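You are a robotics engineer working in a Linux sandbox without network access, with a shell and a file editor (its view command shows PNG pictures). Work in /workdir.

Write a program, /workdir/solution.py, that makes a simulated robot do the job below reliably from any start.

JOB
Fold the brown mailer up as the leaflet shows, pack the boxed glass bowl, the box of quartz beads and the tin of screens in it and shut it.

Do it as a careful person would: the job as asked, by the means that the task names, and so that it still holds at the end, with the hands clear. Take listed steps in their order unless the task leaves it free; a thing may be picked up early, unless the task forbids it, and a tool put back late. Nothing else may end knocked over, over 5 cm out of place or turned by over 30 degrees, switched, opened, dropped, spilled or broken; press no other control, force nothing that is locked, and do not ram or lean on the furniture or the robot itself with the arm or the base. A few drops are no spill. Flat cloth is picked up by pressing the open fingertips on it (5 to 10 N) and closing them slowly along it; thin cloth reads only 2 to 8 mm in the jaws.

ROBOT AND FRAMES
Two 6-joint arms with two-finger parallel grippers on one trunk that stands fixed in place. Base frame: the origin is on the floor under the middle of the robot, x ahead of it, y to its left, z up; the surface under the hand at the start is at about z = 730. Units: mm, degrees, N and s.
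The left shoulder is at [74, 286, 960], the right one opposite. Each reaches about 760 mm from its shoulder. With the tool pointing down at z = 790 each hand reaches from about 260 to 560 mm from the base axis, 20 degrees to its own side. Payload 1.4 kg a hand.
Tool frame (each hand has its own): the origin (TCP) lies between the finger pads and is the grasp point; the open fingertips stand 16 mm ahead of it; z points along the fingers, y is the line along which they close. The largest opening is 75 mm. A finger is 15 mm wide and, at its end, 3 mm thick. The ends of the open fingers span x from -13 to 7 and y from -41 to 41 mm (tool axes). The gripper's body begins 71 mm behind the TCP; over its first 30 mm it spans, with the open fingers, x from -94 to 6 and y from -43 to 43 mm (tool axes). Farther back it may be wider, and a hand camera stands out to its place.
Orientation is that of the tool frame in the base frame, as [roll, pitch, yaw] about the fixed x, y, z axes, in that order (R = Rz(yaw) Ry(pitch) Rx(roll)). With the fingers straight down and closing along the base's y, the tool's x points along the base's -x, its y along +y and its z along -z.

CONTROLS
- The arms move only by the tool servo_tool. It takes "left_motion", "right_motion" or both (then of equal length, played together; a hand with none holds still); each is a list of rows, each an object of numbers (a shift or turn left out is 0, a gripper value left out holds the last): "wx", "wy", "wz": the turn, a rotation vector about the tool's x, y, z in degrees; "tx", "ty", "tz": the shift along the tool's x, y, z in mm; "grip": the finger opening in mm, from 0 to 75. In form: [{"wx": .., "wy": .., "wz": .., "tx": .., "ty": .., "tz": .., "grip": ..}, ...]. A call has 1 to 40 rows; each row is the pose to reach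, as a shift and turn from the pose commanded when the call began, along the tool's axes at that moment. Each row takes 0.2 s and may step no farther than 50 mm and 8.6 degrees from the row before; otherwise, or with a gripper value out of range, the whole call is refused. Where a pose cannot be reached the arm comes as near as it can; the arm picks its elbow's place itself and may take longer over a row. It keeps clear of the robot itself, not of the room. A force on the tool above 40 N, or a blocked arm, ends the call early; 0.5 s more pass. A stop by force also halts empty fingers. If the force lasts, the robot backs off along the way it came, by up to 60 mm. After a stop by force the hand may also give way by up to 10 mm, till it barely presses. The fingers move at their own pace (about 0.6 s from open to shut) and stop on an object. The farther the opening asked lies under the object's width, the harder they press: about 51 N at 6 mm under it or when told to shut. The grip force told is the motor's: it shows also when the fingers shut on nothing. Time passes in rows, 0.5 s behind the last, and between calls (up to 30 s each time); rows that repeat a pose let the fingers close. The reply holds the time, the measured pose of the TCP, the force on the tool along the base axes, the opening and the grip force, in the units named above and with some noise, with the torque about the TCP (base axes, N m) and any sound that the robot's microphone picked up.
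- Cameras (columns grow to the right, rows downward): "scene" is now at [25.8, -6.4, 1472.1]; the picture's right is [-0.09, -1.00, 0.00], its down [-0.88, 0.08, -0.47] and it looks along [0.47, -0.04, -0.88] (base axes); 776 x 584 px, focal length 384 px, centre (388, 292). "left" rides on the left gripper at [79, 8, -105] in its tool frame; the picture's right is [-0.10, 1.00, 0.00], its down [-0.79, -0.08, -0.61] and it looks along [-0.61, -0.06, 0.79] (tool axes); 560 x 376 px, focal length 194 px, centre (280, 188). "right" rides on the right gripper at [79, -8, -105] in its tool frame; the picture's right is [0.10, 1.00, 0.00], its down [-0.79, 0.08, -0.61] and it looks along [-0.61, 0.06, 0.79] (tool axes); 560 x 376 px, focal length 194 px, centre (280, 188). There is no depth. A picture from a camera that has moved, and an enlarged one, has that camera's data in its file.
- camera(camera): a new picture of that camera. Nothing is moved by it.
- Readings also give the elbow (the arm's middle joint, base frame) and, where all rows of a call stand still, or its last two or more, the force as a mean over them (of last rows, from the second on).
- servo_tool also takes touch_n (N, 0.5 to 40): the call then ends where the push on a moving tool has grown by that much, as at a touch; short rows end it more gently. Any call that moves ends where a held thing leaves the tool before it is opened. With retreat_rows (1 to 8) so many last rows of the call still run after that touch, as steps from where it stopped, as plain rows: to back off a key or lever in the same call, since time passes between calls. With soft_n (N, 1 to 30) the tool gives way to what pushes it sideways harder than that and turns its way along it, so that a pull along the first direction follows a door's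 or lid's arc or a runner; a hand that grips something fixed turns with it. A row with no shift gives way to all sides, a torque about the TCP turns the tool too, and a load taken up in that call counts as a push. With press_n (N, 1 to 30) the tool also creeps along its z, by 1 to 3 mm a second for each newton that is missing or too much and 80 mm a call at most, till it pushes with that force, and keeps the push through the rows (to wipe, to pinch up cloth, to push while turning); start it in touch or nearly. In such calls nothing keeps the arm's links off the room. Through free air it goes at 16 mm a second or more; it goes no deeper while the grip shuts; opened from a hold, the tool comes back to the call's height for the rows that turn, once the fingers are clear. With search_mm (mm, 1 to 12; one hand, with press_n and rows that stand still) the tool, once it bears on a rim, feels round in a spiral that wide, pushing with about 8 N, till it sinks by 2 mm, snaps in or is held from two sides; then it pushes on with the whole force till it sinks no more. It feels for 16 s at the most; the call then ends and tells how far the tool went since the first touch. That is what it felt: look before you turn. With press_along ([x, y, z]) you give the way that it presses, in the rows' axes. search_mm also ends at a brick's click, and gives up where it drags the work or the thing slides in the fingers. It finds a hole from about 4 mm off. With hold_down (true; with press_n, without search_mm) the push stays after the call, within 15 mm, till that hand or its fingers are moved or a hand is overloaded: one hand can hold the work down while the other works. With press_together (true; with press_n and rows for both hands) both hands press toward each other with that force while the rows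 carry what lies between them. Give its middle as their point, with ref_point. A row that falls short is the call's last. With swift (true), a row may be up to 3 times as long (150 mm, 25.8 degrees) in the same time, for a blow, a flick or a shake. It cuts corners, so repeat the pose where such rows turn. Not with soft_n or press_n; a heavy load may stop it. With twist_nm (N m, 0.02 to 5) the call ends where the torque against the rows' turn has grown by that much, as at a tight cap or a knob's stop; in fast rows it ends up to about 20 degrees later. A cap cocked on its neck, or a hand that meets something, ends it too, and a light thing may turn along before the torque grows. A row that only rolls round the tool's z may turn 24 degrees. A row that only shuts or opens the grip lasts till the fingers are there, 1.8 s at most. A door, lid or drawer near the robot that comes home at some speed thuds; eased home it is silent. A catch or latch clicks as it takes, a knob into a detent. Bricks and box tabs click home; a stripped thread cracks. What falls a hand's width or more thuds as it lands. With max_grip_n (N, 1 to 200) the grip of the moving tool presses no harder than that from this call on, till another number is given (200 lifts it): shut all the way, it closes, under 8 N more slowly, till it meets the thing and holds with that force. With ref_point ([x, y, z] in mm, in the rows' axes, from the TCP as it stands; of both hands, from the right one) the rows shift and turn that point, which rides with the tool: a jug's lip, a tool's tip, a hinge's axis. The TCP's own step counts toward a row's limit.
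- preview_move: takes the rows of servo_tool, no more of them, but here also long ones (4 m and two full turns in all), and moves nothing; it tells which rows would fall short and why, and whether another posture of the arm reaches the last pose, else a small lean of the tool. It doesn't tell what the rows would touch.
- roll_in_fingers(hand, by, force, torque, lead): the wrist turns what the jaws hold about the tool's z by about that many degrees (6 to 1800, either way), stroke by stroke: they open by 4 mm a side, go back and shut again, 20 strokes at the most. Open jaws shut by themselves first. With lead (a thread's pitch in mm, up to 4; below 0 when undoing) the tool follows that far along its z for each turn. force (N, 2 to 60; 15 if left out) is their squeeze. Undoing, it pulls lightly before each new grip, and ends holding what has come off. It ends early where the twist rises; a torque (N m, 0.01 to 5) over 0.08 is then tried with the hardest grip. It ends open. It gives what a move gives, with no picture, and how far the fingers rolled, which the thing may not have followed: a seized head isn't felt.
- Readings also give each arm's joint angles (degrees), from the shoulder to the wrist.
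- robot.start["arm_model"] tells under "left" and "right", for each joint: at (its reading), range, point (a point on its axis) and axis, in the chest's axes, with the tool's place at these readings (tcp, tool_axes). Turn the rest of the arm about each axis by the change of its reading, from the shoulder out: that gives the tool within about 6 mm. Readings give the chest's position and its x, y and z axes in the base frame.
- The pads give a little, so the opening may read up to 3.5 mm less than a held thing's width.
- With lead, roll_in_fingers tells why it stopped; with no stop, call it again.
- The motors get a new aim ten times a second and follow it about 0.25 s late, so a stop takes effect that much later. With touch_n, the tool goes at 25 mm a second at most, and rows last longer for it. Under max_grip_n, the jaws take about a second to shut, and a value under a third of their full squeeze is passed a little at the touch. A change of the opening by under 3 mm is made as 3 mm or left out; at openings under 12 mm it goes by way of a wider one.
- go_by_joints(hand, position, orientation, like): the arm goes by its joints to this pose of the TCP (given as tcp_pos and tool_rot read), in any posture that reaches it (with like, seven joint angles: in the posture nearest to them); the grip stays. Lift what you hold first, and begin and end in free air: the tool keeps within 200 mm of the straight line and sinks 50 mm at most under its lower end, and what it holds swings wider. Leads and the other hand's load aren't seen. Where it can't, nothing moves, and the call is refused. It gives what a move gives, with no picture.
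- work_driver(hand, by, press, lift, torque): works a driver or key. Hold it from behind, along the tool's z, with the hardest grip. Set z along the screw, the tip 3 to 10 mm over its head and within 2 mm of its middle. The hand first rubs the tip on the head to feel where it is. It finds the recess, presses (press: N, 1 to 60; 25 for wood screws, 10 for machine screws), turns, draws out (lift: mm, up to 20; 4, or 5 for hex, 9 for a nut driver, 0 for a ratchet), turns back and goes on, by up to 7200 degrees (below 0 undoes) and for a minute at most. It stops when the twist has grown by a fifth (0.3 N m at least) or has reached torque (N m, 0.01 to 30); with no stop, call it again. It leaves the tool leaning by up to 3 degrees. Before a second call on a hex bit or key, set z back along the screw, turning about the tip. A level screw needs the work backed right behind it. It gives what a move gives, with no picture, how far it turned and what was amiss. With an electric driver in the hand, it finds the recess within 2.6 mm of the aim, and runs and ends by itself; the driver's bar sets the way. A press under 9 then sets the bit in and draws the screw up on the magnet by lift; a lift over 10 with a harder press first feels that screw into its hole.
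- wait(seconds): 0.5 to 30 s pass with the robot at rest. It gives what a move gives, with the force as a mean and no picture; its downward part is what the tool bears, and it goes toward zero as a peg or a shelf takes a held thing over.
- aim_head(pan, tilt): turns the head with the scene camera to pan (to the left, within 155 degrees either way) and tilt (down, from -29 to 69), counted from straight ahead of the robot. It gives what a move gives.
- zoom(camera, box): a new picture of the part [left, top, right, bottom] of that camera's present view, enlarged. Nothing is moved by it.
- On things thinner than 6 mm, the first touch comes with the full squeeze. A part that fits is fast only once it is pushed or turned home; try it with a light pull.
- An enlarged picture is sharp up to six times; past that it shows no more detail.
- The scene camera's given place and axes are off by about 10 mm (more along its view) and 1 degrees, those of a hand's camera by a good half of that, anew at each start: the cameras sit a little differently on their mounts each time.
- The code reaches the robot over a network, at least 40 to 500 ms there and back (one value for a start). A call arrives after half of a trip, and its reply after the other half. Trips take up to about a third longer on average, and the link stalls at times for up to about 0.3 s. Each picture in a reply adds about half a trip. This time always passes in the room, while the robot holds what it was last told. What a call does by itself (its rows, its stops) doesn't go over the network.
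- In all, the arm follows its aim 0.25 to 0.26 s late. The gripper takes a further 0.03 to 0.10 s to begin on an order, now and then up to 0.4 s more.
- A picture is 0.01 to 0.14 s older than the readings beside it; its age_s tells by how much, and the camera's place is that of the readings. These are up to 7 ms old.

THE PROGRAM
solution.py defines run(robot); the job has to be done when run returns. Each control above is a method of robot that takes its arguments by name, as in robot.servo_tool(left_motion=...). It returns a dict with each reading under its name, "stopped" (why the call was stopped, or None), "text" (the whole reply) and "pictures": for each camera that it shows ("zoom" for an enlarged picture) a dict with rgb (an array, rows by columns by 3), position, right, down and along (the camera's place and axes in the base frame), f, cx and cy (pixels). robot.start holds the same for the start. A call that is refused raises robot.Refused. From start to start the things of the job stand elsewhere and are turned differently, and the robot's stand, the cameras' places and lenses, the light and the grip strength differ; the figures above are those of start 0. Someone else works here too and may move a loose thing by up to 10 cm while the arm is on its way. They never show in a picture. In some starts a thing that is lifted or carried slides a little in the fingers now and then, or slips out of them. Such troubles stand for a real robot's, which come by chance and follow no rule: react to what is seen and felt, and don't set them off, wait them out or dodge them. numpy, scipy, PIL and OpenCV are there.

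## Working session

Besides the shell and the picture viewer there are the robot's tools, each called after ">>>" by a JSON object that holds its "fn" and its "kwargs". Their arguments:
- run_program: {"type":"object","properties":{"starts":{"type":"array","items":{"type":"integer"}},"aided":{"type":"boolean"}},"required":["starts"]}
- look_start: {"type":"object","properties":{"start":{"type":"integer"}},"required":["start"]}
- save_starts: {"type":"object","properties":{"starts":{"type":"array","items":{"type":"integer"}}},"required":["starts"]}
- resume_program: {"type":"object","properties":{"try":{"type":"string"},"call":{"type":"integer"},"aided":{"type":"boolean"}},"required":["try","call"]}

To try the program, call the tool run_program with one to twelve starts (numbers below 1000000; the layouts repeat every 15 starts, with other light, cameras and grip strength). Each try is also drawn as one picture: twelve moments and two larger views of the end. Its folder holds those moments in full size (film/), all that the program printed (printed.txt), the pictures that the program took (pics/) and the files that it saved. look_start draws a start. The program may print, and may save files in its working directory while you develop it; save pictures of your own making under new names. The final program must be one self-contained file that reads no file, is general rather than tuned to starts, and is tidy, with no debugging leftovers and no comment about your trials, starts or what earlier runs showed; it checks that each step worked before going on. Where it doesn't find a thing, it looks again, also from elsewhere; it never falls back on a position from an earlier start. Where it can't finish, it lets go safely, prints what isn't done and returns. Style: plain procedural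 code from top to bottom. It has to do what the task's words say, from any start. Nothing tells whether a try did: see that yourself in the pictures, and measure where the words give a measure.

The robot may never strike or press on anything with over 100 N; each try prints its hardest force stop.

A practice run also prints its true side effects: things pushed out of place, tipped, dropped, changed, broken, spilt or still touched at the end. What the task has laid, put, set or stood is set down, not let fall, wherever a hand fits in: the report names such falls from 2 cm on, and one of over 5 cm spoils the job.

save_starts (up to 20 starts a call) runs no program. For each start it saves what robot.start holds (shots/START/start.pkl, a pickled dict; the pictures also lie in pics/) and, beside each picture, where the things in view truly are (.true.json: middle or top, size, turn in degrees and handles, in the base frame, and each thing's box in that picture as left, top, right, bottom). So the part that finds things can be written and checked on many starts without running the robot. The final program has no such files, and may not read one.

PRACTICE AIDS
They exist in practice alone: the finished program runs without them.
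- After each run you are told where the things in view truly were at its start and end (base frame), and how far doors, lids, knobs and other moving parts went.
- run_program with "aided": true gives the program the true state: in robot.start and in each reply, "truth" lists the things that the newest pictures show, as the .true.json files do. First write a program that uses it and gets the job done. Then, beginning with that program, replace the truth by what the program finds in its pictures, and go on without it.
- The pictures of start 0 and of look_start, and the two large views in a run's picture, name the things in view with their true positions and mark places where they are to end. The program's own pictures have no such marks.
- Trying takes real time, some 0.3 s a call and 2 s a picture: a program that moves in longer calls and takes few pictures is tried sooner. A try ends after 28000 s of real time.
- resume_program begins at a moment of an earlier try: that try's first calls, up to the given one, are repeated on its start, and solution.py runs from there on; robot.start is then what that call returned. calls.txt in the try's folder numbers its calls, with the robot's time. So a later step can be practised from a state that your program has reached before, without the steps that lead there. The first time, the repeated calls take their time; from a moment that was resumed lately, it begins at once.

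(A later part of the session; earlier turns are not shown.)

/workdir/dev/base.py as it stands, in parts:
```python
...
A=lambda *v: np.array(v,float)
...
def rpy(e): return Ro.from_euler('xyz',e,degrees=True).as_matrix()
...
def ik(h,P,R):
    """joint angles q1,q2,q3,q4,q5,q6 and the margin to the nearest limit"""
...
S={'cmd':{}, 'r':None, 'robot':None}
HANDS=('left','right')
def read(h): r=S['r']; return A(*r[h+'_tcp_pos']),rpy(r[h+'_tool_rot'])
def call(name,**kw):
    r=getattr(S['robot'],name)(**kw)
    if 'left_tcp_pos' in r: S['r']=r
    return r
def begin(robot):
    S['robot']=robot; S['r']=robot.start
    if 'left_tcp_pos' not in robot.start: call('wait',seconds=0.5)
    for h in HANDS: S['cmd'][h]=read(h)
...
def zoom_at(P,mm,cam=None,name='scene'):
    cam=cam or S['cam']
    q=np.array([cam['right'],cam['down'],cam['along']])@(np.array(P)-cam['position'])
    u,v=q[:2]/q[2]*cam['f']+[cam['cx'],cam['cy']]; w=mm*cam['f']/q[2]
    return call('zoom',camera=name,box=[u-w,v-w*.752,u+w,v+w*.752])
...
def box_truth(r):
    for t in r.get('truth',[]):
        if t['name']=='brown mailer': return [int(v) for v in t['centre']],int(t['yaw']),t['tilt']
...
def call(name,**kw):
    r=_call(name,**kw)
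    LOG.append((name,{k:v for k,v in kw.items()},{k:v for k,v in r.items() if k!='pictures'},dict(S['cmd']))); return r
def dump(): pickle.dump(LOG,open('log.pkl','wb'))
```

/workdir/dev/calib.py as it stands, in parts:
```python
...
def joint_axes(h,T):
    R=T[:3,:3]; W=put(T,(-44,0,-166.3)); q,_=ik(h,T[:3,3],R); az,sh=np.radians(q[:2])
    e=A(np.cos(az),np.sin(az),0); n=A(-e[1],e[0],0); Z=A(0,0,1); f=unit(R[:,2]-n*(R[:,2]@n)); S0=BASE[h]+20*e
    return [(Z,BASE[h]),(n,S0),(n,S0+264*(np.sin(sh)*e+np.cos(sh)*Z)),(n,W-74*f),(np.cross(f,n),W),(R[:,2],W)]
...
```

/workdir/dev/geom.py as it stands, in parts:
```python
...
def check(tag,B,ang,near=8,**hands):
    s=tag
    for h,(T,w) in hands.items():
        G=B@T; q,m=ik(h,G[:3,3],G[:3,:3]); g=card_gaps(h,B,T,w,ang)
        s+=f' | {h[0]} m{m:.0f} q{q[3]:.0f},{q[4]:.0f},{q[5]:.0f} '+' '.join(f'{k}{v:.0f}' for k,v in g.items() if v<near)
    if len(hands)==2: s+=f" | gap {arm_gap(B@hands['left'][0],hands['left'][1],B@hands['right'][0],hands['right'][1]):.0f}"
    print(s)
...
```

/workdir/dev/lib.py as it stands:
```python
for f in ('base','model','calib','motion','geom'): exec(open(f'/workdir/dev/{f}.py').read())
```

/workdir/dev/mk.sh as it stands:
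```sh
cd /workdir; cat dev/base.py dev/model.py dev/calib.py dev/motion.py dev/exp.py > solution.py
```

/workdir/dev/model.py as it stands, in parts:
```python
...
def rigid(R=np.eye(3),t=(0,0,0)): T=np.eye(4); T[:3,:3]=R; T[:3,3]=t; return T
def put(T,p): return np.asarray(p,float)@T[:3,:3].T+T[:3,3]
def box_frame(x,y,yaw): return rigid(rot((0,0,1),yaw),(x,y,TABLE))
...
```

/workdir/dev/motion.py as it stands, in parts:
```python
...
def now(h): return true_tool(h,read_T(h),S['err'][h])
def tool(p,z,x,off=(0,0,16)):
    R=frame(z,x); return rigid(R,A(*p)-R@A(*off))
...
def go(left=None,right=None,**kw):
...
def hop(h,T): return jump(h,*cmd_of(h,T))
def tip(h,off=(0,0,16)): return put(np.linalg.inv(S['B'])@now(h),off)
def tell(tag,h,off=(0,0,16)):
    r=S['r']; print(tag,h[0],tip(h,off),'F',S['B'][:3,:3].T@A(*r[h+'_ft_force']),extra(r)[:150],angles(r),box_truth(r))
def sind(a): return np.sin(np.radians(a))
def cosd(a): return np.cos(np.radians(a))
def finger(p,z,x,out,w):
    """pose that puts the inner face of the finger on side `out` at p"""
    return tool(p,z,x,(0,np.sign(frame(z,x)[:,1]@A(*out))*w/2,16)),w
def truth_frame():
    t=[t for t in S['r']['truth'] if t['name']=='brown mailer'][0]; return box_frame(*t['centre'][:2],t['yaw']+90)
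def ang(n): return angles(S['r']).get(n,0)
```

>>> {"fn": "run_program", "kwargs": {"starts": [0], "aided": true}}

```text
start 0: the program ran to its end; ended at 132 s after 83 calls; force stops 0; side effects: spares mailer is still touched; picture: runs/023_start0/film.png
truly, at the start (base frame, mm): brown mailer middle [441.0, 68.0, 731.0], turned -83.0 degrees; boxed glass bowl middle [322.0, -175.0, 742.0], turned 13.0 degrees; brown mailer inside top [445.0, 68.0, 733.0], turned -83.0 degrees; box of quartz beads middle [299.0, -296.0, 739.0], turned -43.0 degrees; tin of screens middle [421.0, -313.0, 739.0], turned -63.0 degrees; brown mailer front wall middle [349.0, 57.0, 731.0], turned to 0.0 degrees (shut 90.0, open 0.0); brown mailer right front ear middle [364.0, -65.0, 731.0], turned to -0.0 degrees (shut 90.0, open 0.0); brown mailer left front ear middle [336.0, 178.0, 731.0], turned to -0.0 degrees (shut 90.0, open 0.0); brown mailer right inner wall middle [464.0, -130.0, 731.0], turned to 0.0 degrees (shut 90.0, open 0.0); brown mailer right wall top middle [460.0, -96.0, 731.0], turned to 0.0 degrees (shut 90.0, open 0.0); brown mailer right outer wall middle [456.0, -62.0, 731.0], turned to 0.0 degrees (shut 90.0, open 0.0); brown mailer left outer wall middle [426.0, 197.0, 731.0], turned to 0.0 degrees (shut 90.0, open 0.0); brown mailer left wall top middle [422.0, 231.0, 731.0], turned to 0.0 degrees (shut 90.0, open 0.0); mailer leaflet middle [649.0, -285.0, 863.0], turned -90.0 degrees; brown mailer back wall middle [534.0, 78.0, 731.0], turned to -0.0 degrees (shut 90.0, open 0.0); brown mailer left inner wall middle [418.0, 265.0, 731.0], turned to 0.0 degrees (shut 90.0, open 0.0)
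truly, at the end (base frame, mm): brown mailer middle [443.0, 58.0, 731.0], turned -82.0 degrees; boxed glass bowl middle [322.0, -175.0, 742.0], turned 13.0 degrees; brown mailer inside top [447.0, 59.0, 733.0], turned -82.0 degrees; box of quartz beads middle [299.0, -296.0, 739.0], turned -43.0 degrees; tin of screens middle [421.0, -313.0, 739.0], turned -63.0 degrees; brown mailer back wall middle [536.0, 72.0, 731.0], turned to 0.0 degrees (shut 90.0, open 0.0); brown mailer front wall middle [352.0, 44.0, 732.0], turned to 0.7 degrees (shut 90.0, open 0.0); brown mailer right front ear middle [371.0, -77.0, 732.0], turned to 0.1 degrees (shut 90.0, open 0.0); brown mailer right outer wall middle [463.0, -71.0, 732.0], turned to 0.1 degrees (shut 90.0, open 0.0); brown mailer right back ear middle [552.0, -50.0, 732.0], turned to 0.0 degrees (shut 90.0, open 0.0); brown mailer right wall top middle [468.0, -105.0, 732.0], turned to -0.1 degrees (shut 90.0, open 0.0); brown mailer lid middle [626.0, 85.0, 732.0], turned to 0.1 degrees (shut 90.0, open 0.0); brown mailer left back ear middle [516.0, 193.0, 732.0], turned to 0.0 degrees (shut 90.0, open 0.0); brown mailer left outer wall middle [424.0, 187.0, 732.0], turned to 0.0 degrees (shut 90.0, open 0.0); brown mailer right inner wall middle [473.0, -139.0, 732.0], turned to -0.0 degrees (shut 90.0, open 0.0); brown mailer right lid wing middle [643.0, -24.0, 732.0], turned to 0.0 degrees (shut 90.0, open 0.0)
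truly, parts that move: brown mailer front wall turns from 90 (shut) to 0 (open) degrees: 0 at the start, 0 to 12.5 on the way, 0.7 at the end; brown mailer right front ear turns from 90 (shut) to 0 (open) degrees: -0 at the start, -0 to 0.1 on the way, 0.1 at the end; brown mailer left front ear turns from 90 (shut) to 0 (open) degrees: -0 at the start, -0 to -0 on the way, -0 at the end; brown mailer right inner wall turns from 90 (shut) to 0 (open) degrees: 0 at the start, 0 to 0 on the way, -0 at the end; brown mailer right wall top turns from 90 (shut) to 0 (open) degrees: 0 at the start, -0.1 to 0 on the way, -0.1 at the end; brown mailer right outer wall turns from 90 (shut) to 0 (open) degrees: 0 at the start, 0 to 0.2 on the way, 0.1 at the end; brown mailer left outer wall turns from 90 (shut) to 0 (open) degrees: 0 at the start, 0 to 0.2 on the way, 0 at the end; brown mailer left wall top turns from 90 (shut) to 0 (open) degrees: 0 at the start, 0 to 0 on the way, 0 at the end
hold l [ 32.3 -48.    2.7] F [-4.6  7.4 13. ]  {} ([441, 65, 731], -83, 0)
0.15 0 14 -129.8,0.6:0 -120.5,-0.2:0 -120.8,0.7:0 -120.7,1.2:0 -120.6,3.1:1.8 -119.9,5.3:3.8 -113.3,9.9:0.7 -108.9,17.7:0.7 -106.4,25.2:0.7 rest 0.7 [442, 64]
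0.15 0 22 -129.8,-0.4:0.7 -120.6,-0.3:0.6 -119.7,0.7:0.8 -119.8,1.1:1.3 -119.5,2.2:1.9 -119.5,5.3:4.6 -118.9,10.0:8.1 -117.9,14.9:9.9 -115.9,22.7:11.4 rest 0.8 [444, 62]
0.15 0 30 -128.8,1.1:0.8 -120.1,-0.2:0.8 -119.9,1.0:1.2 -119.5,1.2:1.2 -119.7,2.7:2.1 -119.4,6.0:5.1 -119.2,8.0:6.8 -118.3,15.4:10.2 -117.2,23.2:12.5 rest 0.6 [443, 60]
0.4 0 14 -128.1,0.5:0.6 -125.9,0.1:0.6 -125.8,0.5:0.6 -120.3,1.3:0 -120.1,1.5:0 -120.0,3.6:1.6 -113.0,10.1:1.1 -109.6,17.2:1.1 -105.4,25.2:1.1 rest 1.1 [444, 60]
0.4 0 22 -127.5,0.6:1.1 -124.8,-0.5:1.1 -124.6,-0.1:1.1 -124.6,0.5:1.1 -120.6,1.4:0.8 -120.2,2.8:1.5 -119.9,6.7:5.0 -119.6,12.3:8.3 -118.4,19.4:10.5 rest 0 [443, 59]
0.15 0.35 22 -128.2,1.8:0 -124.5,1.0:0 -119.9,1.9:0 -119.5,2.4:0 -119.5,3.4:0.5 -119.3,6.5:3.2 -118.9,10.1:5.7 -102.3,18.7:0 -96.4,28.5:0 rest 0 [443, 58]
0.15 -0.2 22 -129.1,1.1:0 -119.4,1.1:0 -119.4,1.5:0 -119.4,2.2:0 -119.0,4.4:2.0 -119.1,6.2:3.6 -118.5,10.3:6.9 -101.7,19.0:0 -97.5,27.0:0 rest 0 [443, 58]
0.8 0 18 -126.5,1.6:0 -123.5,0.2:0 -123.5,0.7:0 -123.5,0.9:0 -123.7,1.1:0 -119.4,2.6:0 -119.3,4.9:1.4 -105.8,18.5:0.7 -101.3,27.1:0.7 rest 0.7 [443, 58]
```

```bash
cd /workdir && cat > /tmp/t.py <<'E'
exec(open('/workdir/dev/lib.py').read())
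B=box_frame(441,68,7)
W=lambda x,z,w=50:finger((x,-65,z),(.15,0,-1),(0,-1,0),(-1,0,0),w)
for p,z,x in (((-30,-35,3),(0,-.8,-1),(-1,.35,0)),((-30,-10,3),(0,-.9,-1),(-1,.35,0)),((-20,-20,3),(-.2,-1,-1),(-1,.35,0)),((-20,0,3),(0,-1,-1),(-1,.35,0))):
  H=(tool(p,z,x),0)
  for a in (0,60,90,120):
    check(f'{p} a{a}',B,{'front':a},left=H,right=W(-61.5-63*cosd(a)-1.5,max(0,63*sind(a)-6),50 if a<70 else 12))
E
python /tmp/t.py
```

```text
(-30, -35, 3) a0 | l m55 q8,-33,-21 table1 base-1 | r m55 q33,-6,-45 table0 front2 | gap 17
(-30, -35, 3) a60 | l m55 q8,-33,-21 table1 base-1 | r m44 q44,-6,-48 front1 | gap 3
(-30, -35, 3) a90 | l m55 q8,-33,-21 table1 base-1 | r m42 q46,-6,-49 front0 | gap -3
(-30, -35, 3) a120 | l m55 q8,-33,-21 table1 base-1 front-6 | r m32 q49,-5,-52 front-1 | gap -15
(-30, -10, 3) a0 | l m51 q5,-37,-18 table1 base-1 | r m55 q33,-6,-45 table0 front2 | gap 17
(-30, -10, 3) a60 | l m51 q5,-37,-18 table1 base-1 | r m44 q44,-6,-48 front1 | gap 16
(-30, -10, 3) a90 | l m51 q5,-37,-18 table1 base-1 | r m42 q46,-6,-49 front0 | gap 20
(-30, -10, 3) a120 | l m51 q5,-37,-18 table1 base-1 front-7 | r m32 q49,-5,-52 front-1 | gap 5
(-20, -20, 3) a0 | l m44 q20,-44,-13 table2 base-1 | r m55 q33,-6,-45 table0 front2 | gap 40
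(-20, -20, 3) a60 | l m44 q20,-44,-13 table2 base-1 | r m44 q44,-6,-48 front1 | gap 25
(-20, -20, 3) a90 | l m44 q20,-44,-13 table2 base-1 front3 fearL4 | r m42 q46,-6,-49 front0 | gap 31
(-20, -20, 3) a120 | l m44 q20,-44,-13 table2 base-1 front7 | r m32 q49,-5,-52 front-1 | gap 11
(-20, 0, 3) a0 | l m47 q4,-41,-17 table1 base-1 | r m55 q33,-6,-45 table0 front2 | gap 31
(-20, 0, 3) a60 | l m47 q4,-41,-17 table1 base-1 fearL3 | r m44 q44,-6,-48 front1 | gap 28
(-20, 0, 3) a90 | l m47 q4,-41,-17 table1 base-1 | r m42 q46,-6,-49 front0 | gap 32
(-20, 0, 3) a120 | l m47 q4,-41,-17 table1 base-1 front-1 | r m32 q49,-5,-52 front-1 | gap 19
```

```bash
cd /workdir && cat > dev/exp.py <<'E'
def run(robot):
    begin(robot); S['cam']=robot.start['pictures']['scene']
    S['err']=pickle.load(open('/workdir/runs/009_start0/err.pkl','rb')); S['B']=box_frame(441,68,7)
    H=lambda z,y=0:tool((-22,-20+y,z),(-.15,-.8,-1),(-1,.35,0))
    hop('left',H(90)); hop('right',finger((-128,-65,60),(0,0,-1),(0,-1,0),(-1,0,0),70)[0])
    go(left=[(H(60),0),H(12),H(0)]); go(left=H(-22,12),step=5); tell('hold','left')
    w=50; off=(0,w/2,16); pre=30
    W=lambda x,z:finger((x,-65,z),(.15,0,-1),(0,-1,0),(-1,0,0),w)
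    S['B']=truth_frame()
    for top in (12,25,40,60):
        a0=ang('front wall'); x0,z0=-61.5-63*cosd(a0),63*sind(a0)
        go(right=[W(x0-4,z0+20),W(x0-4,z0+8),W(x0-4,max(-1.5,z0-5))])
        go(right=W(x0+pre,max(-1.5,z0-5)),step=5)
        for t in np.arange(a0+2,top+1,5):
            go(right=W(-61.5-63*cosd(t)+pre,62*sind(t)+max(0,z0-5)-z0),step=1.5); tell(int(t),'right',off)
        go(right=W(-150,62*sind(t))); tell('rest','right',off)
    dump()
E
sh dev/mk.sh
```

```text
(no output)
```

>>> {"fn": "run_program", "kwargs": {"starts": [0], "aided": true}}

```text
start 0: the program crashed; ended at 2 s after 2 calls; force stops 0; side effects: none; picture: runs/024_start0/film.png
truly, at the start (base frame, mm): brown mailer middle [441.0, 68.0, 731.0], turned -83.0 degrees; boxed glass bowl middle [322.0, -175.0, 742.0], turned 13.0 degrees; brown mailer inside top [445.0, 68.0, 733.0], turned -83.0 degrees; box of quartz beads middle [299.0, -296.0, 739.0], turned -43.0 degrees; tin of screens middle [421.0, -313.0, 739.0], turned -63.0 degrees; brown mailer front wall middle [349.0, 57.0, 731.0], turned to 0.0 degrees (shut 90.0, open 0.0); brown mailer right front ear middle [364.0, -65.0, 731.0], turned to -0.0 degrees (shut 90.0, open 0.0); brown mailer left front ear middle [336.0, 178.0, 731.0], turned to -0.0 degrees (shut 90.0, open 0.0); brown mailer right inner wall middle [464.0, -130.0, 731.0], turned to 0.0 degrees (shut 90.0, open 0.0); brown mailer right wall top middle [460.0, -96.0, 731.0], turned to 0.0 degrees (shut 90.0, open 0.0); brown mailer right outer wall middle [456.0, -62.0, 731.0], turned to 0.0 degrees (shut 90.0, open 0.0); brown mailer left outer wall middle [426.0, 197.0, 731.0], turned to 0.0 degrees (shut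 90.0, open 0.0); brown mailer left wall top middle [422.0, 231.0, 731.0], turned to 0.0 degrees (shut 90.0, open 0.0); mailer leaflet middle [649.0, -285.0, 863.0], turned -90.0 degrees; brown mailer back wall middle [534.0, 78.0, 731.0], turned to -0.0 degrees (shut 90.0, open 0.0); brown mailer left inner wall middle [418.0, 265.0, 731.0], turned to 0.0 degrees (shut 90.0, open 0.0)
truly, at the end (base frame, mm): brown mailer middle [441.0, 68.0, 731.0], turned -83.0 degrees; boxed glass bowl middle [322.0, -175.0, 742.0], turned 13.0 degrees; brown mailer inside top [445.0, 68.0, 733.0], turned -83.0 degrees; box of quartz beads middle [299.0, -296.0, 739.0], turned -43.0 degrees; tin of screens middle [421.0, -313.0, 739.0], turned -63.0 degrees; brown mailer front wall middle [349.0, 57.0, 731.0], turned to 0.0 degrees (shut 90.0, open 0.0); brown mailer back wall middle [534.0, 78.0, 731.0], turned to -0.0 degrees (shut 90.0, open 0.0); brown mailer right outer wall middle [456.0, -62.0, 731.0], turned to 0.0 degrees (shut 90.0, open 0.0); brown mailer right front ear middle [364.0, -65.0, 731.0], turned to -0.0 degrees (shut 90.0, open 0.0); brown mailer left outer wall middle [426.0, 197.0, 731.0], turned to 0.0 degrees (shut 90.0, open 0.0); brown mailer left front ear middle [336.0, 178.0, 731.0], turned to -0.0 degrees (shut 90.0, open 0.0); brown mailer right wall top middle [460.0, -96.0, 731.0], turned to 0.0 degrees (shut 90.0, open 0.0); brown mailer right back ear middle [546.0, -43.0, 731.0], turned to 0.0 degrees (shut 90.0, open 0.0); brown mailer left back ear middle [518.0, 200.0, 731.0], turned to 0.0 degrees (shut 90.0, open 0.0); brown mailer left wall top middle [422.0, 231.0, 731.0], turned to 0.0 degrees (shut 90.0, open 0.0); brown mailer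 right inner wall middle [464.0, -130.0, 731.0], turned to 0.0 degrees (shut 90.0, open 0.0)
truly, parts that move: brown mailer front wall turns from 90 (shut) to 0 (open) degrees: 0 at the start, 0 to 0 on the way, 0 at the end; brown mailer right front ear turns from 90 (shut) to 0 (open) degrees: -0 at the start, -0 to -0 on the way, -0 at the end; brown mailer left front ear turns from 90 (shut) to 0 (open) degrees: -0 at the start, -0 to -0 on the way, -0 at the end; brown mailer right inner wall turns from 90 (shut) to 0 (open) degrees: 0 at the start, 0 to 0 on the way, 0 at the end; brown mailer right wall top turns from 90 (shut) to 0 (open) degrees: 0 at the start, 0 to 0 on the way, 0 at the end; brown mailer right outer wall turns from 90 (shut) to 0 (open) degrees: 0 at the start, 0 to 0 on the way, 0 at the end; brown mailer left outer wall turns from 90 (shut) to 0 (open) degrees: 0 at the start, 0 to 0 on the way, 0 at the end; brown mailer left wall top turns from 90 (shut) to 0 (open) degrees: 0 at the start, 0 to 0 on the way, 0 at the end
Traceback (most recent call last):
  File "solution.py", line 247, in run
    hop('left',H(90)); hop('right',finger((-128,-65,60),(0,0,-1),(0,-1,0),(-1,0,0),70)[0])
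                       ~~~^^^^^^^^^^^^^^^^^^^^^^^^^^^^^^^^^^^^^^^^^^^^^^^^^^^^^^^^^^^^^^^^
  File "solution.py", line 231, in hop
    def hop(h,T): return jump(h,*cmd_of(h,T))
                         ~~~~^^^^^^^^^^^^^^^^
  File "solution.py", line 41, in jump
    r=call('go_by_joints',hand=h,position=[float(v) for v in P],orientation=to_rpy(R)); S['cmd'][h]=(A(*P),R); return r
  File "solution.py", line 88, in call
    r=_call(name,**kw)
  File "solution.py", line 33, in call
    r=getattr(S['robot'],name)(**kw)
Refused: it found no way there; nothing moved
```

```bash
cd /workdir && python - <<'E'
s=open('dev/exp.py').read()
s=s.replace("hop('left',H(90)); hop('right',finger((-128,-65,60),(0,0,-1),(0,-1,0),(-1,0,0),70)[0])","hop('left',H(90)); hop('right',finger((-140,-165,80),(0,0,-1),(0,-1,0),(-1,0,0),70)[0])")
open('dev/exp.py','w').write(s)
E
sh dev/mk.sh
```

```text
(no output)
```

>>> {"fn": "run_program", "kwargs": {"starts": [0], "aided": true}}

```text
start 0: the program ran to its end; ended at 75 s after 44 calls; force stops 0; side effects: spares mailer is still touched; picture: runs/025_start0/film.png
truly, at the start (base frame, mm): brown mailer middle [441.0, 68.0, 731.0], turned -83.0 degrees; boxed glass bowl middle [322.0, -175.0, 742.0], turned 13.0 degrees; brown mailer inside top [445.0, 68.0, 733.0], turned -83.0 degrees; box of quartz beads middle [299.0, -296.0, 739.0], turned -43.0 degrees; tin of screens middle [421.0, -313.0, 739.0], turned -63.0 degrees; brown mailer front wall middle [349.0, 57.0, 731.0], turned to 0.0 degrees (shut 90.0, open 0.0); brown mailer right front ear middle [364.0, -65.0, 731.0], turned to -0.0 degrees (shut 90.0, open 0.0); brown mailer left front ear middle [336.0, 178.0, 731.0], turned to -0.0 degrees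 (shut 90.0, open 0.0); brown mailer right inner wall middle [464.0, -130.0, 731.0], turned to 0.0 degrees (shut 90.0, open 0.0); brown mailer right wall top middle [460.0, -96.0, 731.0], turned to 0.0 degrees (shut 90.0, open 0.0); brown mailer right outer wall middle [456.0, -62.0, 731.0], turned to 0.0 degrees (shut 90.0, open 0.0); brown mailer left outer wall middle [426.0, 197.0, 731.0], turned to 0.0 degrees (shut 90.0, open 0.0); brown mailer left wall top middle [422.0, 231.0, 731.0], turned to 0.0 degrees (shut 90.0, open 0.0); mailer leaflet middle [649.0, -285.0, 863.0], turned -90.0 degrees; brown mailer back wall middle [534.0, 78.0, 731.0], turned to -0.0 degrees (shut 90.0, open 0.0); brown mailer left inner wall middle [418.0, 265.0, 731.0], turned to 0.0 degrees (shut 90.0, open 0.0)
truly, at the end (base frame, mm): brown mailer middle [443.0, 66.0, 731.0], turned -82.0 degrees; boxed glass bowl middle [322.0, -175.0, 742.0], turned 13.0 degrees; brown mailer inside top [447.0, 66.0, 733.0], turned -82.0 degrees; box of quartz beads middle [299.0, -296.0, 739.0], turned -43.0 degrees; tin of screens middle [421.0, -313.0, 739.0], turned -63.0 degrees; brown mailer front wall middle [352.0, 52.0, 732.0], turned to 0.1 degrees (shut 90.0, open 0.0); brown mailer right front ear middle [370.0, -69.0, 732.0], turned to 0.0 degrees (shut 90.0, open 0.0); brown mailer back wall middle [536.0, 79.0, 731.0], turned to -0.0 degrees (shut 90.0, open 0.0); brown mailer right outer wall middle [462.0, -63.0, 731.0], turned to 0.0 degrees (shut 90.0, open 0.0); brown mailer left outer wall middle [425.0, 194.0, 732.0], turned to 0.5 degrees (shut 90.0, open 0.0); brown mailer left front ear middle [335.0, 174.0, 732.0], turned to 0.0 degrees (shut 90.0, open 0.0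); brown mailer right wall top middle [467.0, -98.0, 732.0], turned to -0.0 degrees (shut 90.0, open 0.0); brown mailer right back ear middle [552.0, -43.0, 732.0], turned to 0.1 degrees (shut 90.0, open 0.0); brown mailer left back ear middle [517.0, 200.0, 732.0], turned to 0.0 degrees (shut 90.0, open 0.0); brown mailer left wall top middle [420.0, 229.0, 732.0], turned to -0.0 degrees (shut 90.0, open 0.0); brown mailer right inner wall middle [472.0, -132.0, 732.0], turned to -0.0 degrees (shut 90.0, open 0.0)
truly, parts that move: brown mailer front wall turns from 90 (shut) to 0 (open) degrees: 0 at the start, 0 to 7.5 on the way, 0.1 at the end; brown mailer right front ear turns from 90 (shut) to 0 (open) degrees: -0 at the start, -0 to -0 on the way, 0 at the end; brown mailer left front ear turns from 90 (shut) to 0 (open) degrees: -0 at the start, -0 to -0 on the way, 0 at the end; brown mailer right inner wall turns from 90 (shut) to 0 (open) degrees: 0 at the start, 0 to 0 on the way, -0 at the end; brown mailer right wall top turns from 90 (shut) to 0 (open) degrees: 0 at the start, 0 to 0 on the way, -0 at the end; brown mailer right outer wall turns from 90 (shut) to 0 (open) degrees: 0 at the start, 0 to 0 on the way, 0 at the end; brown mailer left outer wall turns from 90 (shut) to 0 (open) degrees: 0 at the start, 0 to 0.6 on the way, 0.5 at the end; brown mailer left wall top turns from 90 (shut) to 0 (open) degrees: 0 at the start, 0 to 0 on the way, -0 at the end
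, 66, 731], -82, 0)
17 r [-95.7 -65.9  15.8] F [-0.2  0.1 -2.3]  {'left outer wall': 0.5} ([443, 66, 731], -82, 0)
22 r [-91.9 -63.4  20.4] F [ 1.6  1.3 -2.1]  {'left outer wall': 0.5} ([443, 66, 731], -82, 0)
rest r [-151.7  -63.4   21.9] F [ 3.4  3.7 -1.5]  {'left outer wall': 0.5} ([443, 66, 731], -82, 0)
2 r [-116.5  -66.7    0.9] F [-8.3 -2.4 -0.2]  {'front wall': 0.8, 'left outer wall': 0.5} ([443, 66, 731], -82, 0)
7 r [-115.9  -66.4    3.3] F [-5.8  1.2 -3.4]  {'front wall': 2.3, 'left outer wall': 0.5} ([443, 66, 731], -82, 0)
12 r [-104.3  -67.5   10. ] F [ 1.7  0.9 -2.6]  {'left outer wall': 0.6} ([444, 66, 731], -82, 0)
17 r [-93.8 -64.2  16.6] F [ 3.6  2.6 -2. ]  {'left outer wall': 0.6} ([444, 66, 731], -82, 0)
22 r [-91.9 -63.7  21.2] F [-0.7 -0.  -2.6]  {'left outer wall': 0.6} ([444, 66, 731], -82, 0)
27 r [-88.9 -63.2  26.5] F [-1.8 -0.6 -1. ]  {'left outer wall': 0.6} ([443, 66, 731], -82, 0)
32 r [-87.1 -64.2  30.6] F [ 0.9  1.1 -2.3]  {'left outer wall': 0.6} ([443, 66, 731], -82, 0)
37 r [-83.5 -63.8  36.2] F [-1.4 -1.1 -0.7]  {'left outer wall': 0.6} ([443, 66, 731], -82, 0)
rest r [-149.8  -64.1   36.9] F [ 3.3  3.7 -2.4]  {'left outer wall': 0.6} ([443, 66, 731], -82, 0)
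2 r [-116.3  -66.9    0.1] F [-4.3  4.   2.5]  {'left outer wall': 0.6} ([443, 66, 731], -82, 0)
7 r [-115.7  -66.5    4. ] F [-5.   2.1 -3.3]  {'front wall': 2.9, 'left outer wall': 0.5} ([443, 66, 731], -82, 0)
12 r [-115.6  -66.6    9. ] F [-8.1 -0.7 -2.5]  {'front wall': 7.5, 'left outer wall': 0.5} ([444, 66, 731], -82, 0)
17 r [-95.  -64.7  15.8] F [-0.1  0.1 -2.3]  {'left outer wall': 0.5} ([443, 66, 731], -82, 0)
22 r [-91.1 -64.   20.1] F [-0.7 -0.1 -2.3]  {'left outer wall': 0.5} ([443, 66, 731], -82, 0)
27 r [-89.3 -63.5  25.7] F [ 1.  -0.3 -1.6]  {'left outer wall': 0.5} ([443, 66, 731], -82, 0)
32 r [-87.1 -63.5  29.1] F [-0.6  0.4 -2. ]  {'left outer wall': 0.5} ([443, 66, 731], -82, 0)
37 r [-83.3 -63.7  35.6] F [-0.5  0.3 -1.7]  {'left outer wall': 0.5} ([443, 66, 731], -82, 0)
42 r [-78.9 -63.5  40.8] F [-1.9 -1.6 -0.6]  {'left outer wall': 0.5} ([443, 66, 731], -82, 0)
47 r [-75.8 -62.9  45. ] F [-3.5 -2.4 -0.3]  {'left outer wall': 0.5} ([443, 66, 731], -82, 0)
52 r [-70.9 -63.1  49.6] F [-4.1 -3.2  2.4]  {'left outer wall': 0.5} ([443, 66, 731], -82, 0)
57 r [-66.3 -63.4  52. ] F [-5.6 -4.8  0.5]  {'left outer wall': 0.5} ([443, 66, 731], -82, 0)
rest r [-151.7  -65.4   48.9] F [ 3.9  4.7 -1.6]  {'left outer wall': 0.5} ([443, 66, 731], -82, 0)
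```

```bash
cd /workdir && head -12 runs/025_start0/printed.txt | cut -c1-110; cat > dev/t_k.py <<'E'
exec(open('/workdir/dev/lib.py').read())
import sys
L=pickle.load(open(sys.argv[1],'rb'))
print([k for k in L[5][2]])
for h in HANDS:
    D=[];TT=[]
    for i in range(len(L)-1):
        name,kw,r,_=L[i]; cmd=L[i+1][3][h]
        if h+'_tcp_pos' not in r or name!='servo_tool': continue
        P,R=A(*r[h+'_tcp_pos']),rpy(r[h+'_tool_rot']); ax=joint_axes(h,rigid(R,P)); F=A(*r[h+'_ft_force']); M=A(*r[h+'_torque'])
        TT.append([a@(np.cross((P-p)/1000,F)+M) for a,p in ax]); D.append(np.radians(ik(h,P,R)[0]-ik(h,*cmd)[0]))
    D,TT=np.array(D),np.array(TT)
    with np.printoptions(precision=2):
        print(h,'K',(D*TT).sum(0)/(D*D).sum(0),'corr',[round(np.corrcoef(D[:,j],TT[:,j])[0,1],2) for j in range(6)]); print(np.degrees(D[::6]),TT[::6])
E
python dev/t_k.py runs/025_start0/log.pkl
```

```text
hold l [-22.8 -19.3   0.6] F [-0.1  4.6 18. ]  {} ([441, 67, 731], -83, 0)
2 r [-119.1  -67.7    0.5] F [-4.   3.  -1.1]  {} ([441, 67, 731], -83, 0)
7 r [-117.5  -69.     3.7] F [-5.   0.7 -4.2]  {'front wall': 2.4} ([442, 67, 731], -83, 0)
12 r [-117.1  -68.9    8.1] F [-4.7 -0.6 -4. ]  {'front wall': 6.4} ([442, 67, 731], -83, 0)
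rest r [-153.9  -66.3    9.8] F [-1.4 -2.6 -0.2]  {} ([442, 67, 731], -83, 0)
2 r [-116.9  -67.7    0.9] F [-5.4  0.3 -1. ]  {'front wall': 0.9} ([443, 67, 731], -82, 0)
7 r [-116.3  -68.     3.5] F [-3.8  2.2 -2.5]  {'front wall': 2.6, 'left outer wall': 0.5} ([443, 66, 731], -8
12 r [-116.   -67.8    8.9] F [-4.8  0.4 -5.5]  {'front wall': 7.1, 'left outer wall': 0.5} ([443, 66, 731], -
17 r [-95.7 -65.9  15.8] F [-0.2  0.1 -2.3]  {'left outer wall': 0.5} ([443, 66, 731], -82, 0)
22 r [-91.9 -63.4  20.4] F [ 1.6  1.3 -2.1]  {'left outer wall': 0.5} ([443, 66, 731], -82, 0)
rest r [-151.7  -63.4   21.9] F [ 3.4  3.7 -1.5]  {'left outer wall': 0.5} ([443, 66, 731], -82, 0)
2 r [-116.5  -66.7    0.9] F [-8.3 -2.4 -0.2]  {'front wall': 0.8, 'left outer wall': 0.5} ([443, 66, 731], -8
['stopped', 'text', 'clock', 'left_tcp_pos', 'left_tool_rot', 'left_ft_force', 'left_torque', 'left_width', 'left_gripper_force', 'left_joint angles', 'left_elbow', 'right_tcp_pos', 'right_tool_rot', 'right_ft_force', 'right_torque', 'right_width', 'right_gripper_force', 'right_joint angles', 'right_elbow', "right joints allow a turn about the tool's z of", 'chest position', 'chest axes', 'head pan, tilt', 'truth']
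left K [264.07 311.05 518.5   18.19  14.43  10.75] corr [np.float64(0.78), np.float64(0.94), np.float64(0.53), np.float64(0.84), np.float64(0.76), np.float64(0.72)]
[[-0.   -0.42 -0.17  0.7  -0.16 -0.07]
 [ 0.38 -1.25 -0.25 -0.03 -5.67 -1.8 ]
 [ 0.4  -1.17 -0.34 -0.24 -5.84 -1.8 ]
 [ 0.41 -1.17 -0.3  -0.41 -5.92 -1.81]
 [ 0.37 -1.18 -0.31 -0.43 -5.92 -1.86]
 [ 0.37 -1.12 -0.32 -0.52 -6.02 -1.88]
 [ 0.36 -1.13 -0.29 -0.55 -6.01 -1.9 ]] [[-0.03 -0.89  0.94  1.1  -0.47 -0.07]
 [ 1.59 -6.14 -2.55  0.26 -1.53 -0.35]
 [ 1.69 -6.07 -2.62  0.18 -1.47 -0.35]
 [ 1.85 -7.12 -3.48 -0.1  -1.66 -0.41]
 [ 1.74 -6.47 -3.15 -0.11 -1.48 -0.33]
 [ 1.5  -6.17 -2.97 -0.05 -1.49 -0.37]
 [ 1.53 -5.99 -2.92 -0.12 -1.41 -0.32]]
right K [274.52 136.94 122.54  19.12  14.1   10.85] corr [np.float64(0.87), np.float64(0.55), np.float64(0.47), np.float64(0.56), np.float64(0.96), np.float64(0.79)]
[[ 0.11 -0.2   0.05  0.01 -0.09  0.41]
 [ 0.25  0.37  0.71  3.09  3.34  1.57]
 [ 0.27  0.42  0.37  3.24  3.34  1.49]
 [ 0.41  0.04  0.32  3.32  3.12  1.53]
 [ 0.05  0.14  0.24 -0.23  0.47  0.33]
 [ 0.28  0.46  0.12  3.17  3.33  1.61]
 [ 0.04  0.25 -0.09 -0.    0.49  0.22]] [[ 0.18 -0.47 -0.24  0.1   0.04  0.05]
 [ 1.    2.31  2.2   0.82  0.64  0.21]
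 [ 1.34  2.75  2.23  0.62  0.85  0.23]
 [ 1.33  1.64  2.92  1.79  0.66  0.35]
 [ 0.15  0.62 -0.08 -0.42  0.19 -0.02]
 [ 1.98  1.73  1.45  0.45  0.89  0.21]
 [ 0.2   0.72  0.42  0.02  0.18  0.05]]
```

```bash
cd /workdir && cat > dev/exp.py <<'E'
def run(robot):
    begin(robot); S['cam']=robot.start['pictures']['scene']
    S['err']=pickle.load(open('/workdir/runs/009_start0/err.pkl','rb')); S['B']=box_frame(441,68,7)
    H=lambda z,y=0:tool((-22,-20+y,z),(-.15,-.8,-1),(-1,.35,0))
    hop('left',H(90)); hop('right',finger((-140,-165,80),(0,0,-1),(0,-1,0),(-1,0,0),70)[0])
    go(left=[(H(60),0),H(12),H(0)]); go(left=H(-22,12),step=5)
    w=60; off=(0,w/2,16)
    for lean,roll,pre in ((.15,0,10),(.15,0,16),(.15,0,22),(.15,0,30),(.15,0,40),(.3,0,16),(.3,0,24),(.3,0,34),(.08,0,16),(.08,0,24),(.5,0,24),(.15,.08,22),(.15,-.08,22)):
        W=lambda x,z:finger((x,-65,z),(lean,roll,-1),(0,-1,0),(-1,0,0),w)
        S['B']=truth_frame(); o=[]
        go(right=[W(-128,25),W(-128,8),W(-128,-1.5)]); go(right=W(-124+pre,-1.5),step=5); best=0
        for t in np.arange(2,26,2):
            go(right=W(-61.5-63*cosd(t)+pre,62*sind(t)),step=1.5); p=tip('right',off); a=ang('front wall')
            if a<best-1 or (t>7 and a<1.5): break
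            best=a; o.append(f'{a:.0f}:{p[2]-63*sind(a):.1f}'); px=p[0]
            if lean==.15 and roll==0 and pre==22 and t in (6,10): call('zoom',camera='right',box=[280,135,375,206]); zoom_at(put(S['B'],p),30)
        go(right=W(-140,28)); print(lean,roll,pre,round(px,1),*o,'rest',ang('front wall'))
    dump()
E
sh dev/mk.sh
```

```text
(no output)
```

>>> {"fn": "run_program", "kwargs": {"starts": [0], "aided": true}}

```text
start 0: the program ran to its end; ended at 248 s after 177 calls; force stops 0; side effects: spares mailer is still touched; picture: runs/026_start0/film.png
truly, at the start (base frame, mm): brown mailer middle [441.0, 68.0, 731.0], turned -83.0 degrees; boxed glass bowl middle [322.0, -175.0, 742.0], turned 13.0 degrees; brown mailer inside top [445.0, 68.0, 733.0], turned -83.0 degrees; box of quartz beads middle [299.0, -296.0, 739.0], turned -43.0 degrees; tin of screens middle [421.0, -313.0, 739.0], turned -63.0 degrees; brown mailer front wall middle [349.0, 57.0, 731.0], turned to 0.0 degrees (shut 90.0, open 0.0); brown mailer right front ear middle [364.0, -65.0, 731.0], turned to -0.0 degrees (shut 90.0, open 0.0); brown mailer left front ear middle [336.0, 178.0, 731.0], turned to -0.0 degrees (shut 90.0, open 0.0); brown mailer right inner wall middle [464.0, -130.0, 731.0], turned to 0.0 degrees (shut 90.0, open 0.0); brown mailer right wall top middle [460.0, -96.0, 731.0], turned to 0.0 degrees (shut 90.0, open 0.0); brown mailer right outer wall middle [456.0, -62.0, 731.0], turned to 0.0 degrees (shut 90.0, open 0.0); brown mailer left outer wall middle [426.0, 197.0, 731.0], turned to 0.0 degrees (shut 90.0, open 0.0); brown mailer left wall top middle [422.0, 231.0, 731.0], turned to 0.0 degrees (shut 90.0, open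 0.0); mailer leaflet middle [649.0, -285.0, 863.0], turned -90.0 degrees; brown mailer back wall middle [534.0, 78.0, 731.0], turned to -0.0 degrees (shut 90.0, open 0.0); brown mailer left inner wall middle [418.0, 265.0, 731.0], turned to 0.0 degrees (shut 90.0, open 0.0)
truly, at the end (base frame, mm): brown mailer middle [443.0, 64.0, 731.0], turned -81.0 degrees; boxed glass bowl middle [322.0, -175.0, 742.0], turned 13.0 degrees; brown mailer inside top [447.0, 65.0, 733.0], turned -81.0 degrees; box of quartz beads middle [299.0, -296.0, 739.0], turned -43.0 degrees; tin of screens middle [421.0, -313.0, 739.0], turned -63.0 degrees; brown mailer front wall middle [352.0, 50.0, 737.0], turned to 9.9 degrees (shut 90.0, open 0.0); brown mailer right front ear middle [372.0, -71.0, 737.0], turned to 0.0 degrees (shut 90.0, open 0.0); brown mailer back wall middle [535.0, 78.0, 731.0], turned to -0.0 degrees (shut 90.0, open 0.0); brown mailer right outer wall middle [463.0, -64.0, 732.0], turned to 0.0 degrees (shut 90.0, open 0.0); brown mailer left outer wall middle [423.0, 193.0, 732.0], turned to 0.7 degrees (shut 90.0, open 0.0); brown mailer left front ear middle [334.0, 171.0, 737.0], turned to -0.0 degrees (shut 90.0, open 0.0); brown mailer right wall top middle [469.0, -99.0, 732.0], turned to -0.0 degrees (shut 90.0, open 0.0); brown mailer right back ear middle [553.0, -43.0, 732.0], turned to 0.0 degrees (shut 90.0, open 0.0); brown mailer left back ear middle [515.0, 199.0, 732.0], turned to 0.0 degrees (shut 90.0, open 0.0); brown mailer left wall top middle [418.0, 227.0, 732.0], turned to -0.1 degrees (shut 90.0, open 0.0); brown mailer right inner wall middle [474.0, -133.0, 732.0], turned to -0.0 degrees (shut 90.0, open 0.0)
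truly, parts that move: brown mailer front wall turns from 90 (shut) to 0 (open) degrees: 0 at the start, 0 to 26.4 on the way, 9.9 at the end; brown mailer right front ear turns from 90 (shut) to 0 (open) degrees: -0 at the start, -0 to -0 on the way, 0 at the end; brown mailer left front ear turns from 90 (shut) to 0 (open) degrees: -0 at the start, -0 to -0 on the way, -0 at the end; brown mailer right inner wall turns from 90 (shut) to 0 (open) degrees: 0 at the start, 0 to 0 on the way, -0 at the end; brown mailer right wall top turns from 90 (shut) to 0 (open) degrees: 0 at the start, 0 to 0 on the way, -0 at the end; brown mailer right outer wall turns from 90 (shut) to 0 (open) degrees: 0 at the start, 0 to 0 on the way, 0 at the end; brown mailer left outer wall turns from 90 (shut) to 0 (open) degrees: 0 at the start, 0 to 0.8 on the way, 0.7 at the end; brown mailer left wall top turns from 90 (shut) to 0 (open) degrees: 0 at the start, -0.1 to 0 on the way, -0.1 at the end
0.15 0 10 -121.3 0:0.7 1:1.0 3:1.0 rest 1.1
0.15 0 16 -119.9 1:-0.4 1:-0.2 3:0.0 4:-0.2 6:0.0 8:0.3 10:0.6 rest 0
0.15 0 22 -119.9 0:0.8 1:1.0 2:0.9 5:1.0 rest 0
0.15 0 30 -116.5 1:0.1 1:0.5 2:0.4 4:0.7 6:0.8 6:1.2 8:0.9 rest 0
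0.15 0 40 -114.3 2:0.2 2:0.4 2:1.0 4:1.3 5:1.2 8:0.9 10:1.0 12:1.0 13:1.3 14:1.0 16:1.3 19:1.1 rest 3.1
0.3 0 16 -117.7 3:-2.4 3:-2.1 4:-1.9 5:-1.4 8:-1.7 9:-1.7 11:-1.5 12:-1.5 14:-1.1 16:-1.0 17:-0.7 18:0.2 rest 3.8
0.3 0 24 -115.0 4:-4.1 4:-3.0 4:-2.6 5:-2.3 6:-2.2 8:-2.3 10:-2.1 12:-2.4 14:-2.1 16:-2.1 16:-2.0 19:-1.5 rest 4.5
0.3 0 34 -114.0 4:-4.3 4:-4.0 5:-3.6 6:-3.2 7:-3.4 9:-3.3 10:-3.2 12:-3.4 14:-3.2 16:-3.2 17:-3.0 19:-2.8 rest 5.1
0.08 0 16 -117.2 6:-5.2 7:-5.1 8:-4.9 10:-4.8 11:-4.5 11:-2.3 13:-1.6 14:-0.9 16:-0.5 17:0.2 rest 5.9
0.08 0 24 -115.6 9:-6.4 10:-5.9 10:-5.5 11:-5.4 13:-5.4 14:-5.1 17:-5.3 18:-5.1 19:-5.0 19:-1.2 20:-1.2 22:-1.0 rest 6.2
0.5 0 24 -115.0 6:-6.6 6:-6.4 6:-4.2 6:-3.9 6:-3.6 8:-3.4 9:-3.3 11:-2.9 13:-3.3 15:-3.4 17:-3.1 18:-3.3 rest 7.0
0.15 0.08 22 -114.9 7:-6.8 8:-6.1 9:-6.2 10:-6.3 12:-6.1 14:-6.3 16:-6.1 18:-6.0 20:-5.8 21:-5.8 22:-5.4 23:-5.1 rest 7.9
0.15 -0.08 22 -113.8 8:-7.5 9:-7.3 10:-7.1 12:-7.2 13:-7.1 15:-7.0 18:-7.0 21:-7.2 21:-7.0 22:-6.6 25:-6.6 26:-6.1 rest 9.9
```

```bash
cd /workdir && tail -2 runs/026_start0/calls.txt | cut -c1-200; cat > dev/exp.py <<'E'
def run(robot):
    begin(robot)
    S['err']=pickle.load(open('/workdir/runs/009_start0/err.pkl','rb')); S['B']=box_frame(443,64,9)
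    w=30; off=(0,w/2,16)
    W=lambda x,z:finger((x,-65,z),(.25,0.1,-1),(0,-1,0),(-1,0,0),w)
    def P(t,r,lead): return W(-61.5-r*cosd(t)+lead*(1 if t<90 else sind(t)),max(0.5,r*sind(t)+(lead*cosd(t)*.1 if t>90 else 0)))
    for top in (35,50,70,90,110,130,130,150):
        if top==110:
            H=lambda z,y=0:tool((10,-20+y,z),(-.15,-.8,-1),(-1,.35,0))
            T=np.linalg.inv(S['B'])@now('left'); T2=T.copy(); T2[2,3]+=35; go(left=T2); go(left=[H(20),H(0)]); go(left=H(-22,12),step=5)
        a0=ang('front wall'); x0,z0=-61.5-63*cosd(a0),63*sind(a0)
        go(right=[W(x0-10,z0+10),W(x0-10,max(1,z0-10))])
        def Q(t,lead):
            if t<80: return W(-61.5-63*cosd(t)+lead,max(1,63*sind(t)-9))
            return W(-61.5-54*cosd(t)+lead,54*sind(t))
        go(right=Q(a0,20),step=5); go(right=[Q(t,20) for t in np.linspace(a0,top,12)],step=5); tell(top,'right',off); a1=ang('front wall')
        go(right=[Q(t,20-30*k) for k,t in zip(np.linspace(0,1,12),np.linspace(top,max(a0-10,0),12))],step=5); print('   max',a1,'rest',ang('front wall'),box_truth(S['r']))
    dump()
E
sh dev/mk.sh
```

```text
176 246.1 s servo_tool
177 247.4 s servo_tool
```

>>> {"fn": "resume_program", "kwargs": {"try": "026_start0", "call": 177, "aided": true}}

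```text
start 0: the program ran to its end; ended at 382 s after 36 calls; force stops 0; side effects: spares mailer is still touched; spares mailer front is still touched; picture: runs/027_start0/film.png
truly, at the start (base frame, mm): brown mailer middle [441.0, 68.0, 731.0], turned -83.0 degrees; boxed glass bowl middle [322.0, -175.0, 742.0], turned 13.0 degrees; brown mailer inside top [445.0, 68.0, 733.0], turned -83.0 degrees; box of quartz beads middle [299.0, -296.0, 739.0], turned -43.0 degrees; tin of screens middle [421.0, -313.0, 739.0], turned -63.0 degrees; brown mailer front wall middle [349.0, 57.0, 731.0], turned to 0.0 degrees (shut 90.0, open 0.0); brown mailer right front ear middle [364.0, -65.0, 731.0], turned to -0.0 degrees (shut 90.0, open 0.0); brown mailer left front ear middle [336.0, 178.0, 731.0], turned to -0.0 degrees (shut 90.0, open 0.0); brown mailer right inner wall middle [464.0, -130.0, 731.0], turned to 0.0 degrees (shut 90.0, open 0.0); brown mailer right wall top middle [460.0, -96.0, 731.0], turned to 0.0 degrees (shut 90.0, open 0.0); brown mailer right outer wall middle [456.0, -62.0, 731.0], turned to 0.0 degrees (shut 90.0, open 0.0); brown mailer left outer wall middle [426.0, 197.0, 731.0], turned to 0.0 degrees (shut 90.0, open 0.0); brown mailer left wall top middle [422.0, 231.0, 731.0], turned to 0.0 degrees (shut 90.0, open 0.0); mailer leaflet middle [649.0, -285.0, 863.0], turned -90.0 degrees; brown mailer back wall middle [534.0, 78.0, 731.0], turned to -0.0 degrees (shut 90.0, open 0.0); brown mailer left inner wall middle [418.0, 265.0, 731.0], turned to 0.0 degrees (shut 90.0, open 0.0)
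truly, at the end (base frame, mm): brown mailer middle [443.0, 61.0, 731.0], turned -81.0 degrees; boxed glass bowl middle [322.0, -175.0, 742.0], turned 13.0 degrees; brown mailer inside top [447.0, 62.0, 733.0], turned -81.0 degrees; box of quartz beads middle [299.0, -296.0, 739.0], turned -43.0 degrees; tin of screens middle [421.0, -313.0, 739.0], turned -63.0 degrees; brown mailer right front ear middle [373.0, -74.0, 739.0], turned to -1.1 degrees (shut 90.0, open 0.0); brown mailer front wall middle [353.0, 47.0, 740.0], turned to 15.4 degrees (shut 90.0, open 0.0); brown mailer back wall middle [535.0, 76.0, 731.0], turned to 0.0 degrees (shut 90.0, open 0.0); brown mailer left outer wall middle [423.0, 190.0, 732.0], turned to 0.1 degrees (shut 90.0, open 0.0); brown mailer right outer wall middle [464.0, -67.0, 732.0], turned to 0.0 degrees (shut 90.0, open 0.0); brown mailer left back ear middle [514.0, 197.0, 732.0], turned to 0.0 degrees (shut 90.0, open 0.0); brown mailer left front ear middle [334.0, 168.0, 739.0], turned to -1.1 degrees (shut 90.0, open 0.0); brown mailer right back ear middle [553.0, -45.0, 732.0], turned to 0.0 degrees (shut 90.0, open 0.0); brown mailer right wall top middle [469.0, -101.0, 732.0], turned to -0.0 degrees (shut 90.0, open 0.0); brown mailer left wall top middle [417.0, 224.0, 732.0], turned to -0.1 degrees (shut 90.0, open 0.0); brown mailer right inner wall middle [475.0, -135.0, 732.0], turned to -0.0 degrees (shut 90.0, open 0.0)
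truly, parts that move: brown mailer front wall turns from 90 (shut) to 0 (open) degrees: 0 at the start, 0 to 144.1 on the way, 15.4 at the end; brown mailer right front ear turns from 90 (shut) to 0 (open) degrees: -0 at the start, -18.9 to -0 on the way, -1.1 at the end; brown mailer left front ear turns from 90 (shut) to 0 (open) degrees: -0 at the start, -18.9 to -0 on the way, -1.1 at the end; brown mailer right inner wall turns from 90 (shut) to 0 (open) degrees: 0 at the start, 0 to 0 on the way, -0 at the end; brown mailer right wall top turns from 90 (shut) to 0 (open) degrees: 0 at the start, 0 to 0 on the way, -0 at the end; brown mailer right outer wall turns from 90 (shut) to 0 (open) degrees: 0 at the start, 0 to 0 on the way, 0 at the end; brown mailer left outer wall turns from 90 (shut) to 0 (open) degrees: 0 at the start, 0 to 0.8 on the way, 0.1 at the end; brown mailer left wall top turns from 90 (shut) to 0 (open) degrees: 0 at the start, -0.1 to 0 on the way, -0.1 at the end
35 r [-113.4  -65.1   20.1] F [-5.7  1.4 -4.4]  {'front wall': 24.1, 'left outer wall': 0.7} ([443, 64, 731], -81, 0)
   max 24.1 rest 8.4 ([443, 64, 731], -81, 0)
50 r [-106.7  -66.3   32.1] F [-8.2  1.6 -2.8]  {'front wall': 36.3, 'left outer wall': 0.7} ([443, 64, 731], -81, 0)
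   max 36.3 rest 10.0 ([443, 64, 731], -81, 0)
70 r [-81.8 -67.5  47.8] F [-8.4 -2.   2.5]  {'front wall': 66.4, 'left outer wall': 0.6} ([443, 64, 731], -81, 0)
   max 66.4 rest 15.4 ([443, 64, 731], -81, 0)
90 r [-58.  -66.5  50.3] F [-8.3 -3.  -1.8]  {'front wall': 90.6, 'left outer wall': 0.6} ([443, 64, 731], -81, 0)
   max 90.6 rest 15.1 ([443, 64, 731], -81, 0)
110 r [-39.9 -67.5  47.7] F [-11.   -3.3  -0.9]  {'front wall': 112.0} ([443, 64, 731], -81, 0)
   max 112.0 rest 14.5 ([443, 63, 731], -81, 0)
130 r [-23.5 -65.9  39.9] F [-9.5 -3.2  1.6]  {'front wall': 133.0} ([443, 63, 731], -81, 0)
   max 133.0 rest 15.6 ([443, 63, 731], -81, 0)
130 r [-22.2 -66.8  39.8] F [-9.7 -3.1  1.7]  {'front wall': 134.3} ([443, 62, 731], -81, 0)
   max 134.3 rest 16.1 ([443, 62, 731], -81, 0)
150 r [-15.4 -67.5  31.4] F [-10.9  -2.5  13.3]  {'front wall': 144.1, 'right front ear': -18.9, 'left front ear': -18.9} ([443, 62, 731], -81, 0)
   max 144.1 rest 16.1 ([443, 61, 731], -81, 0)
```

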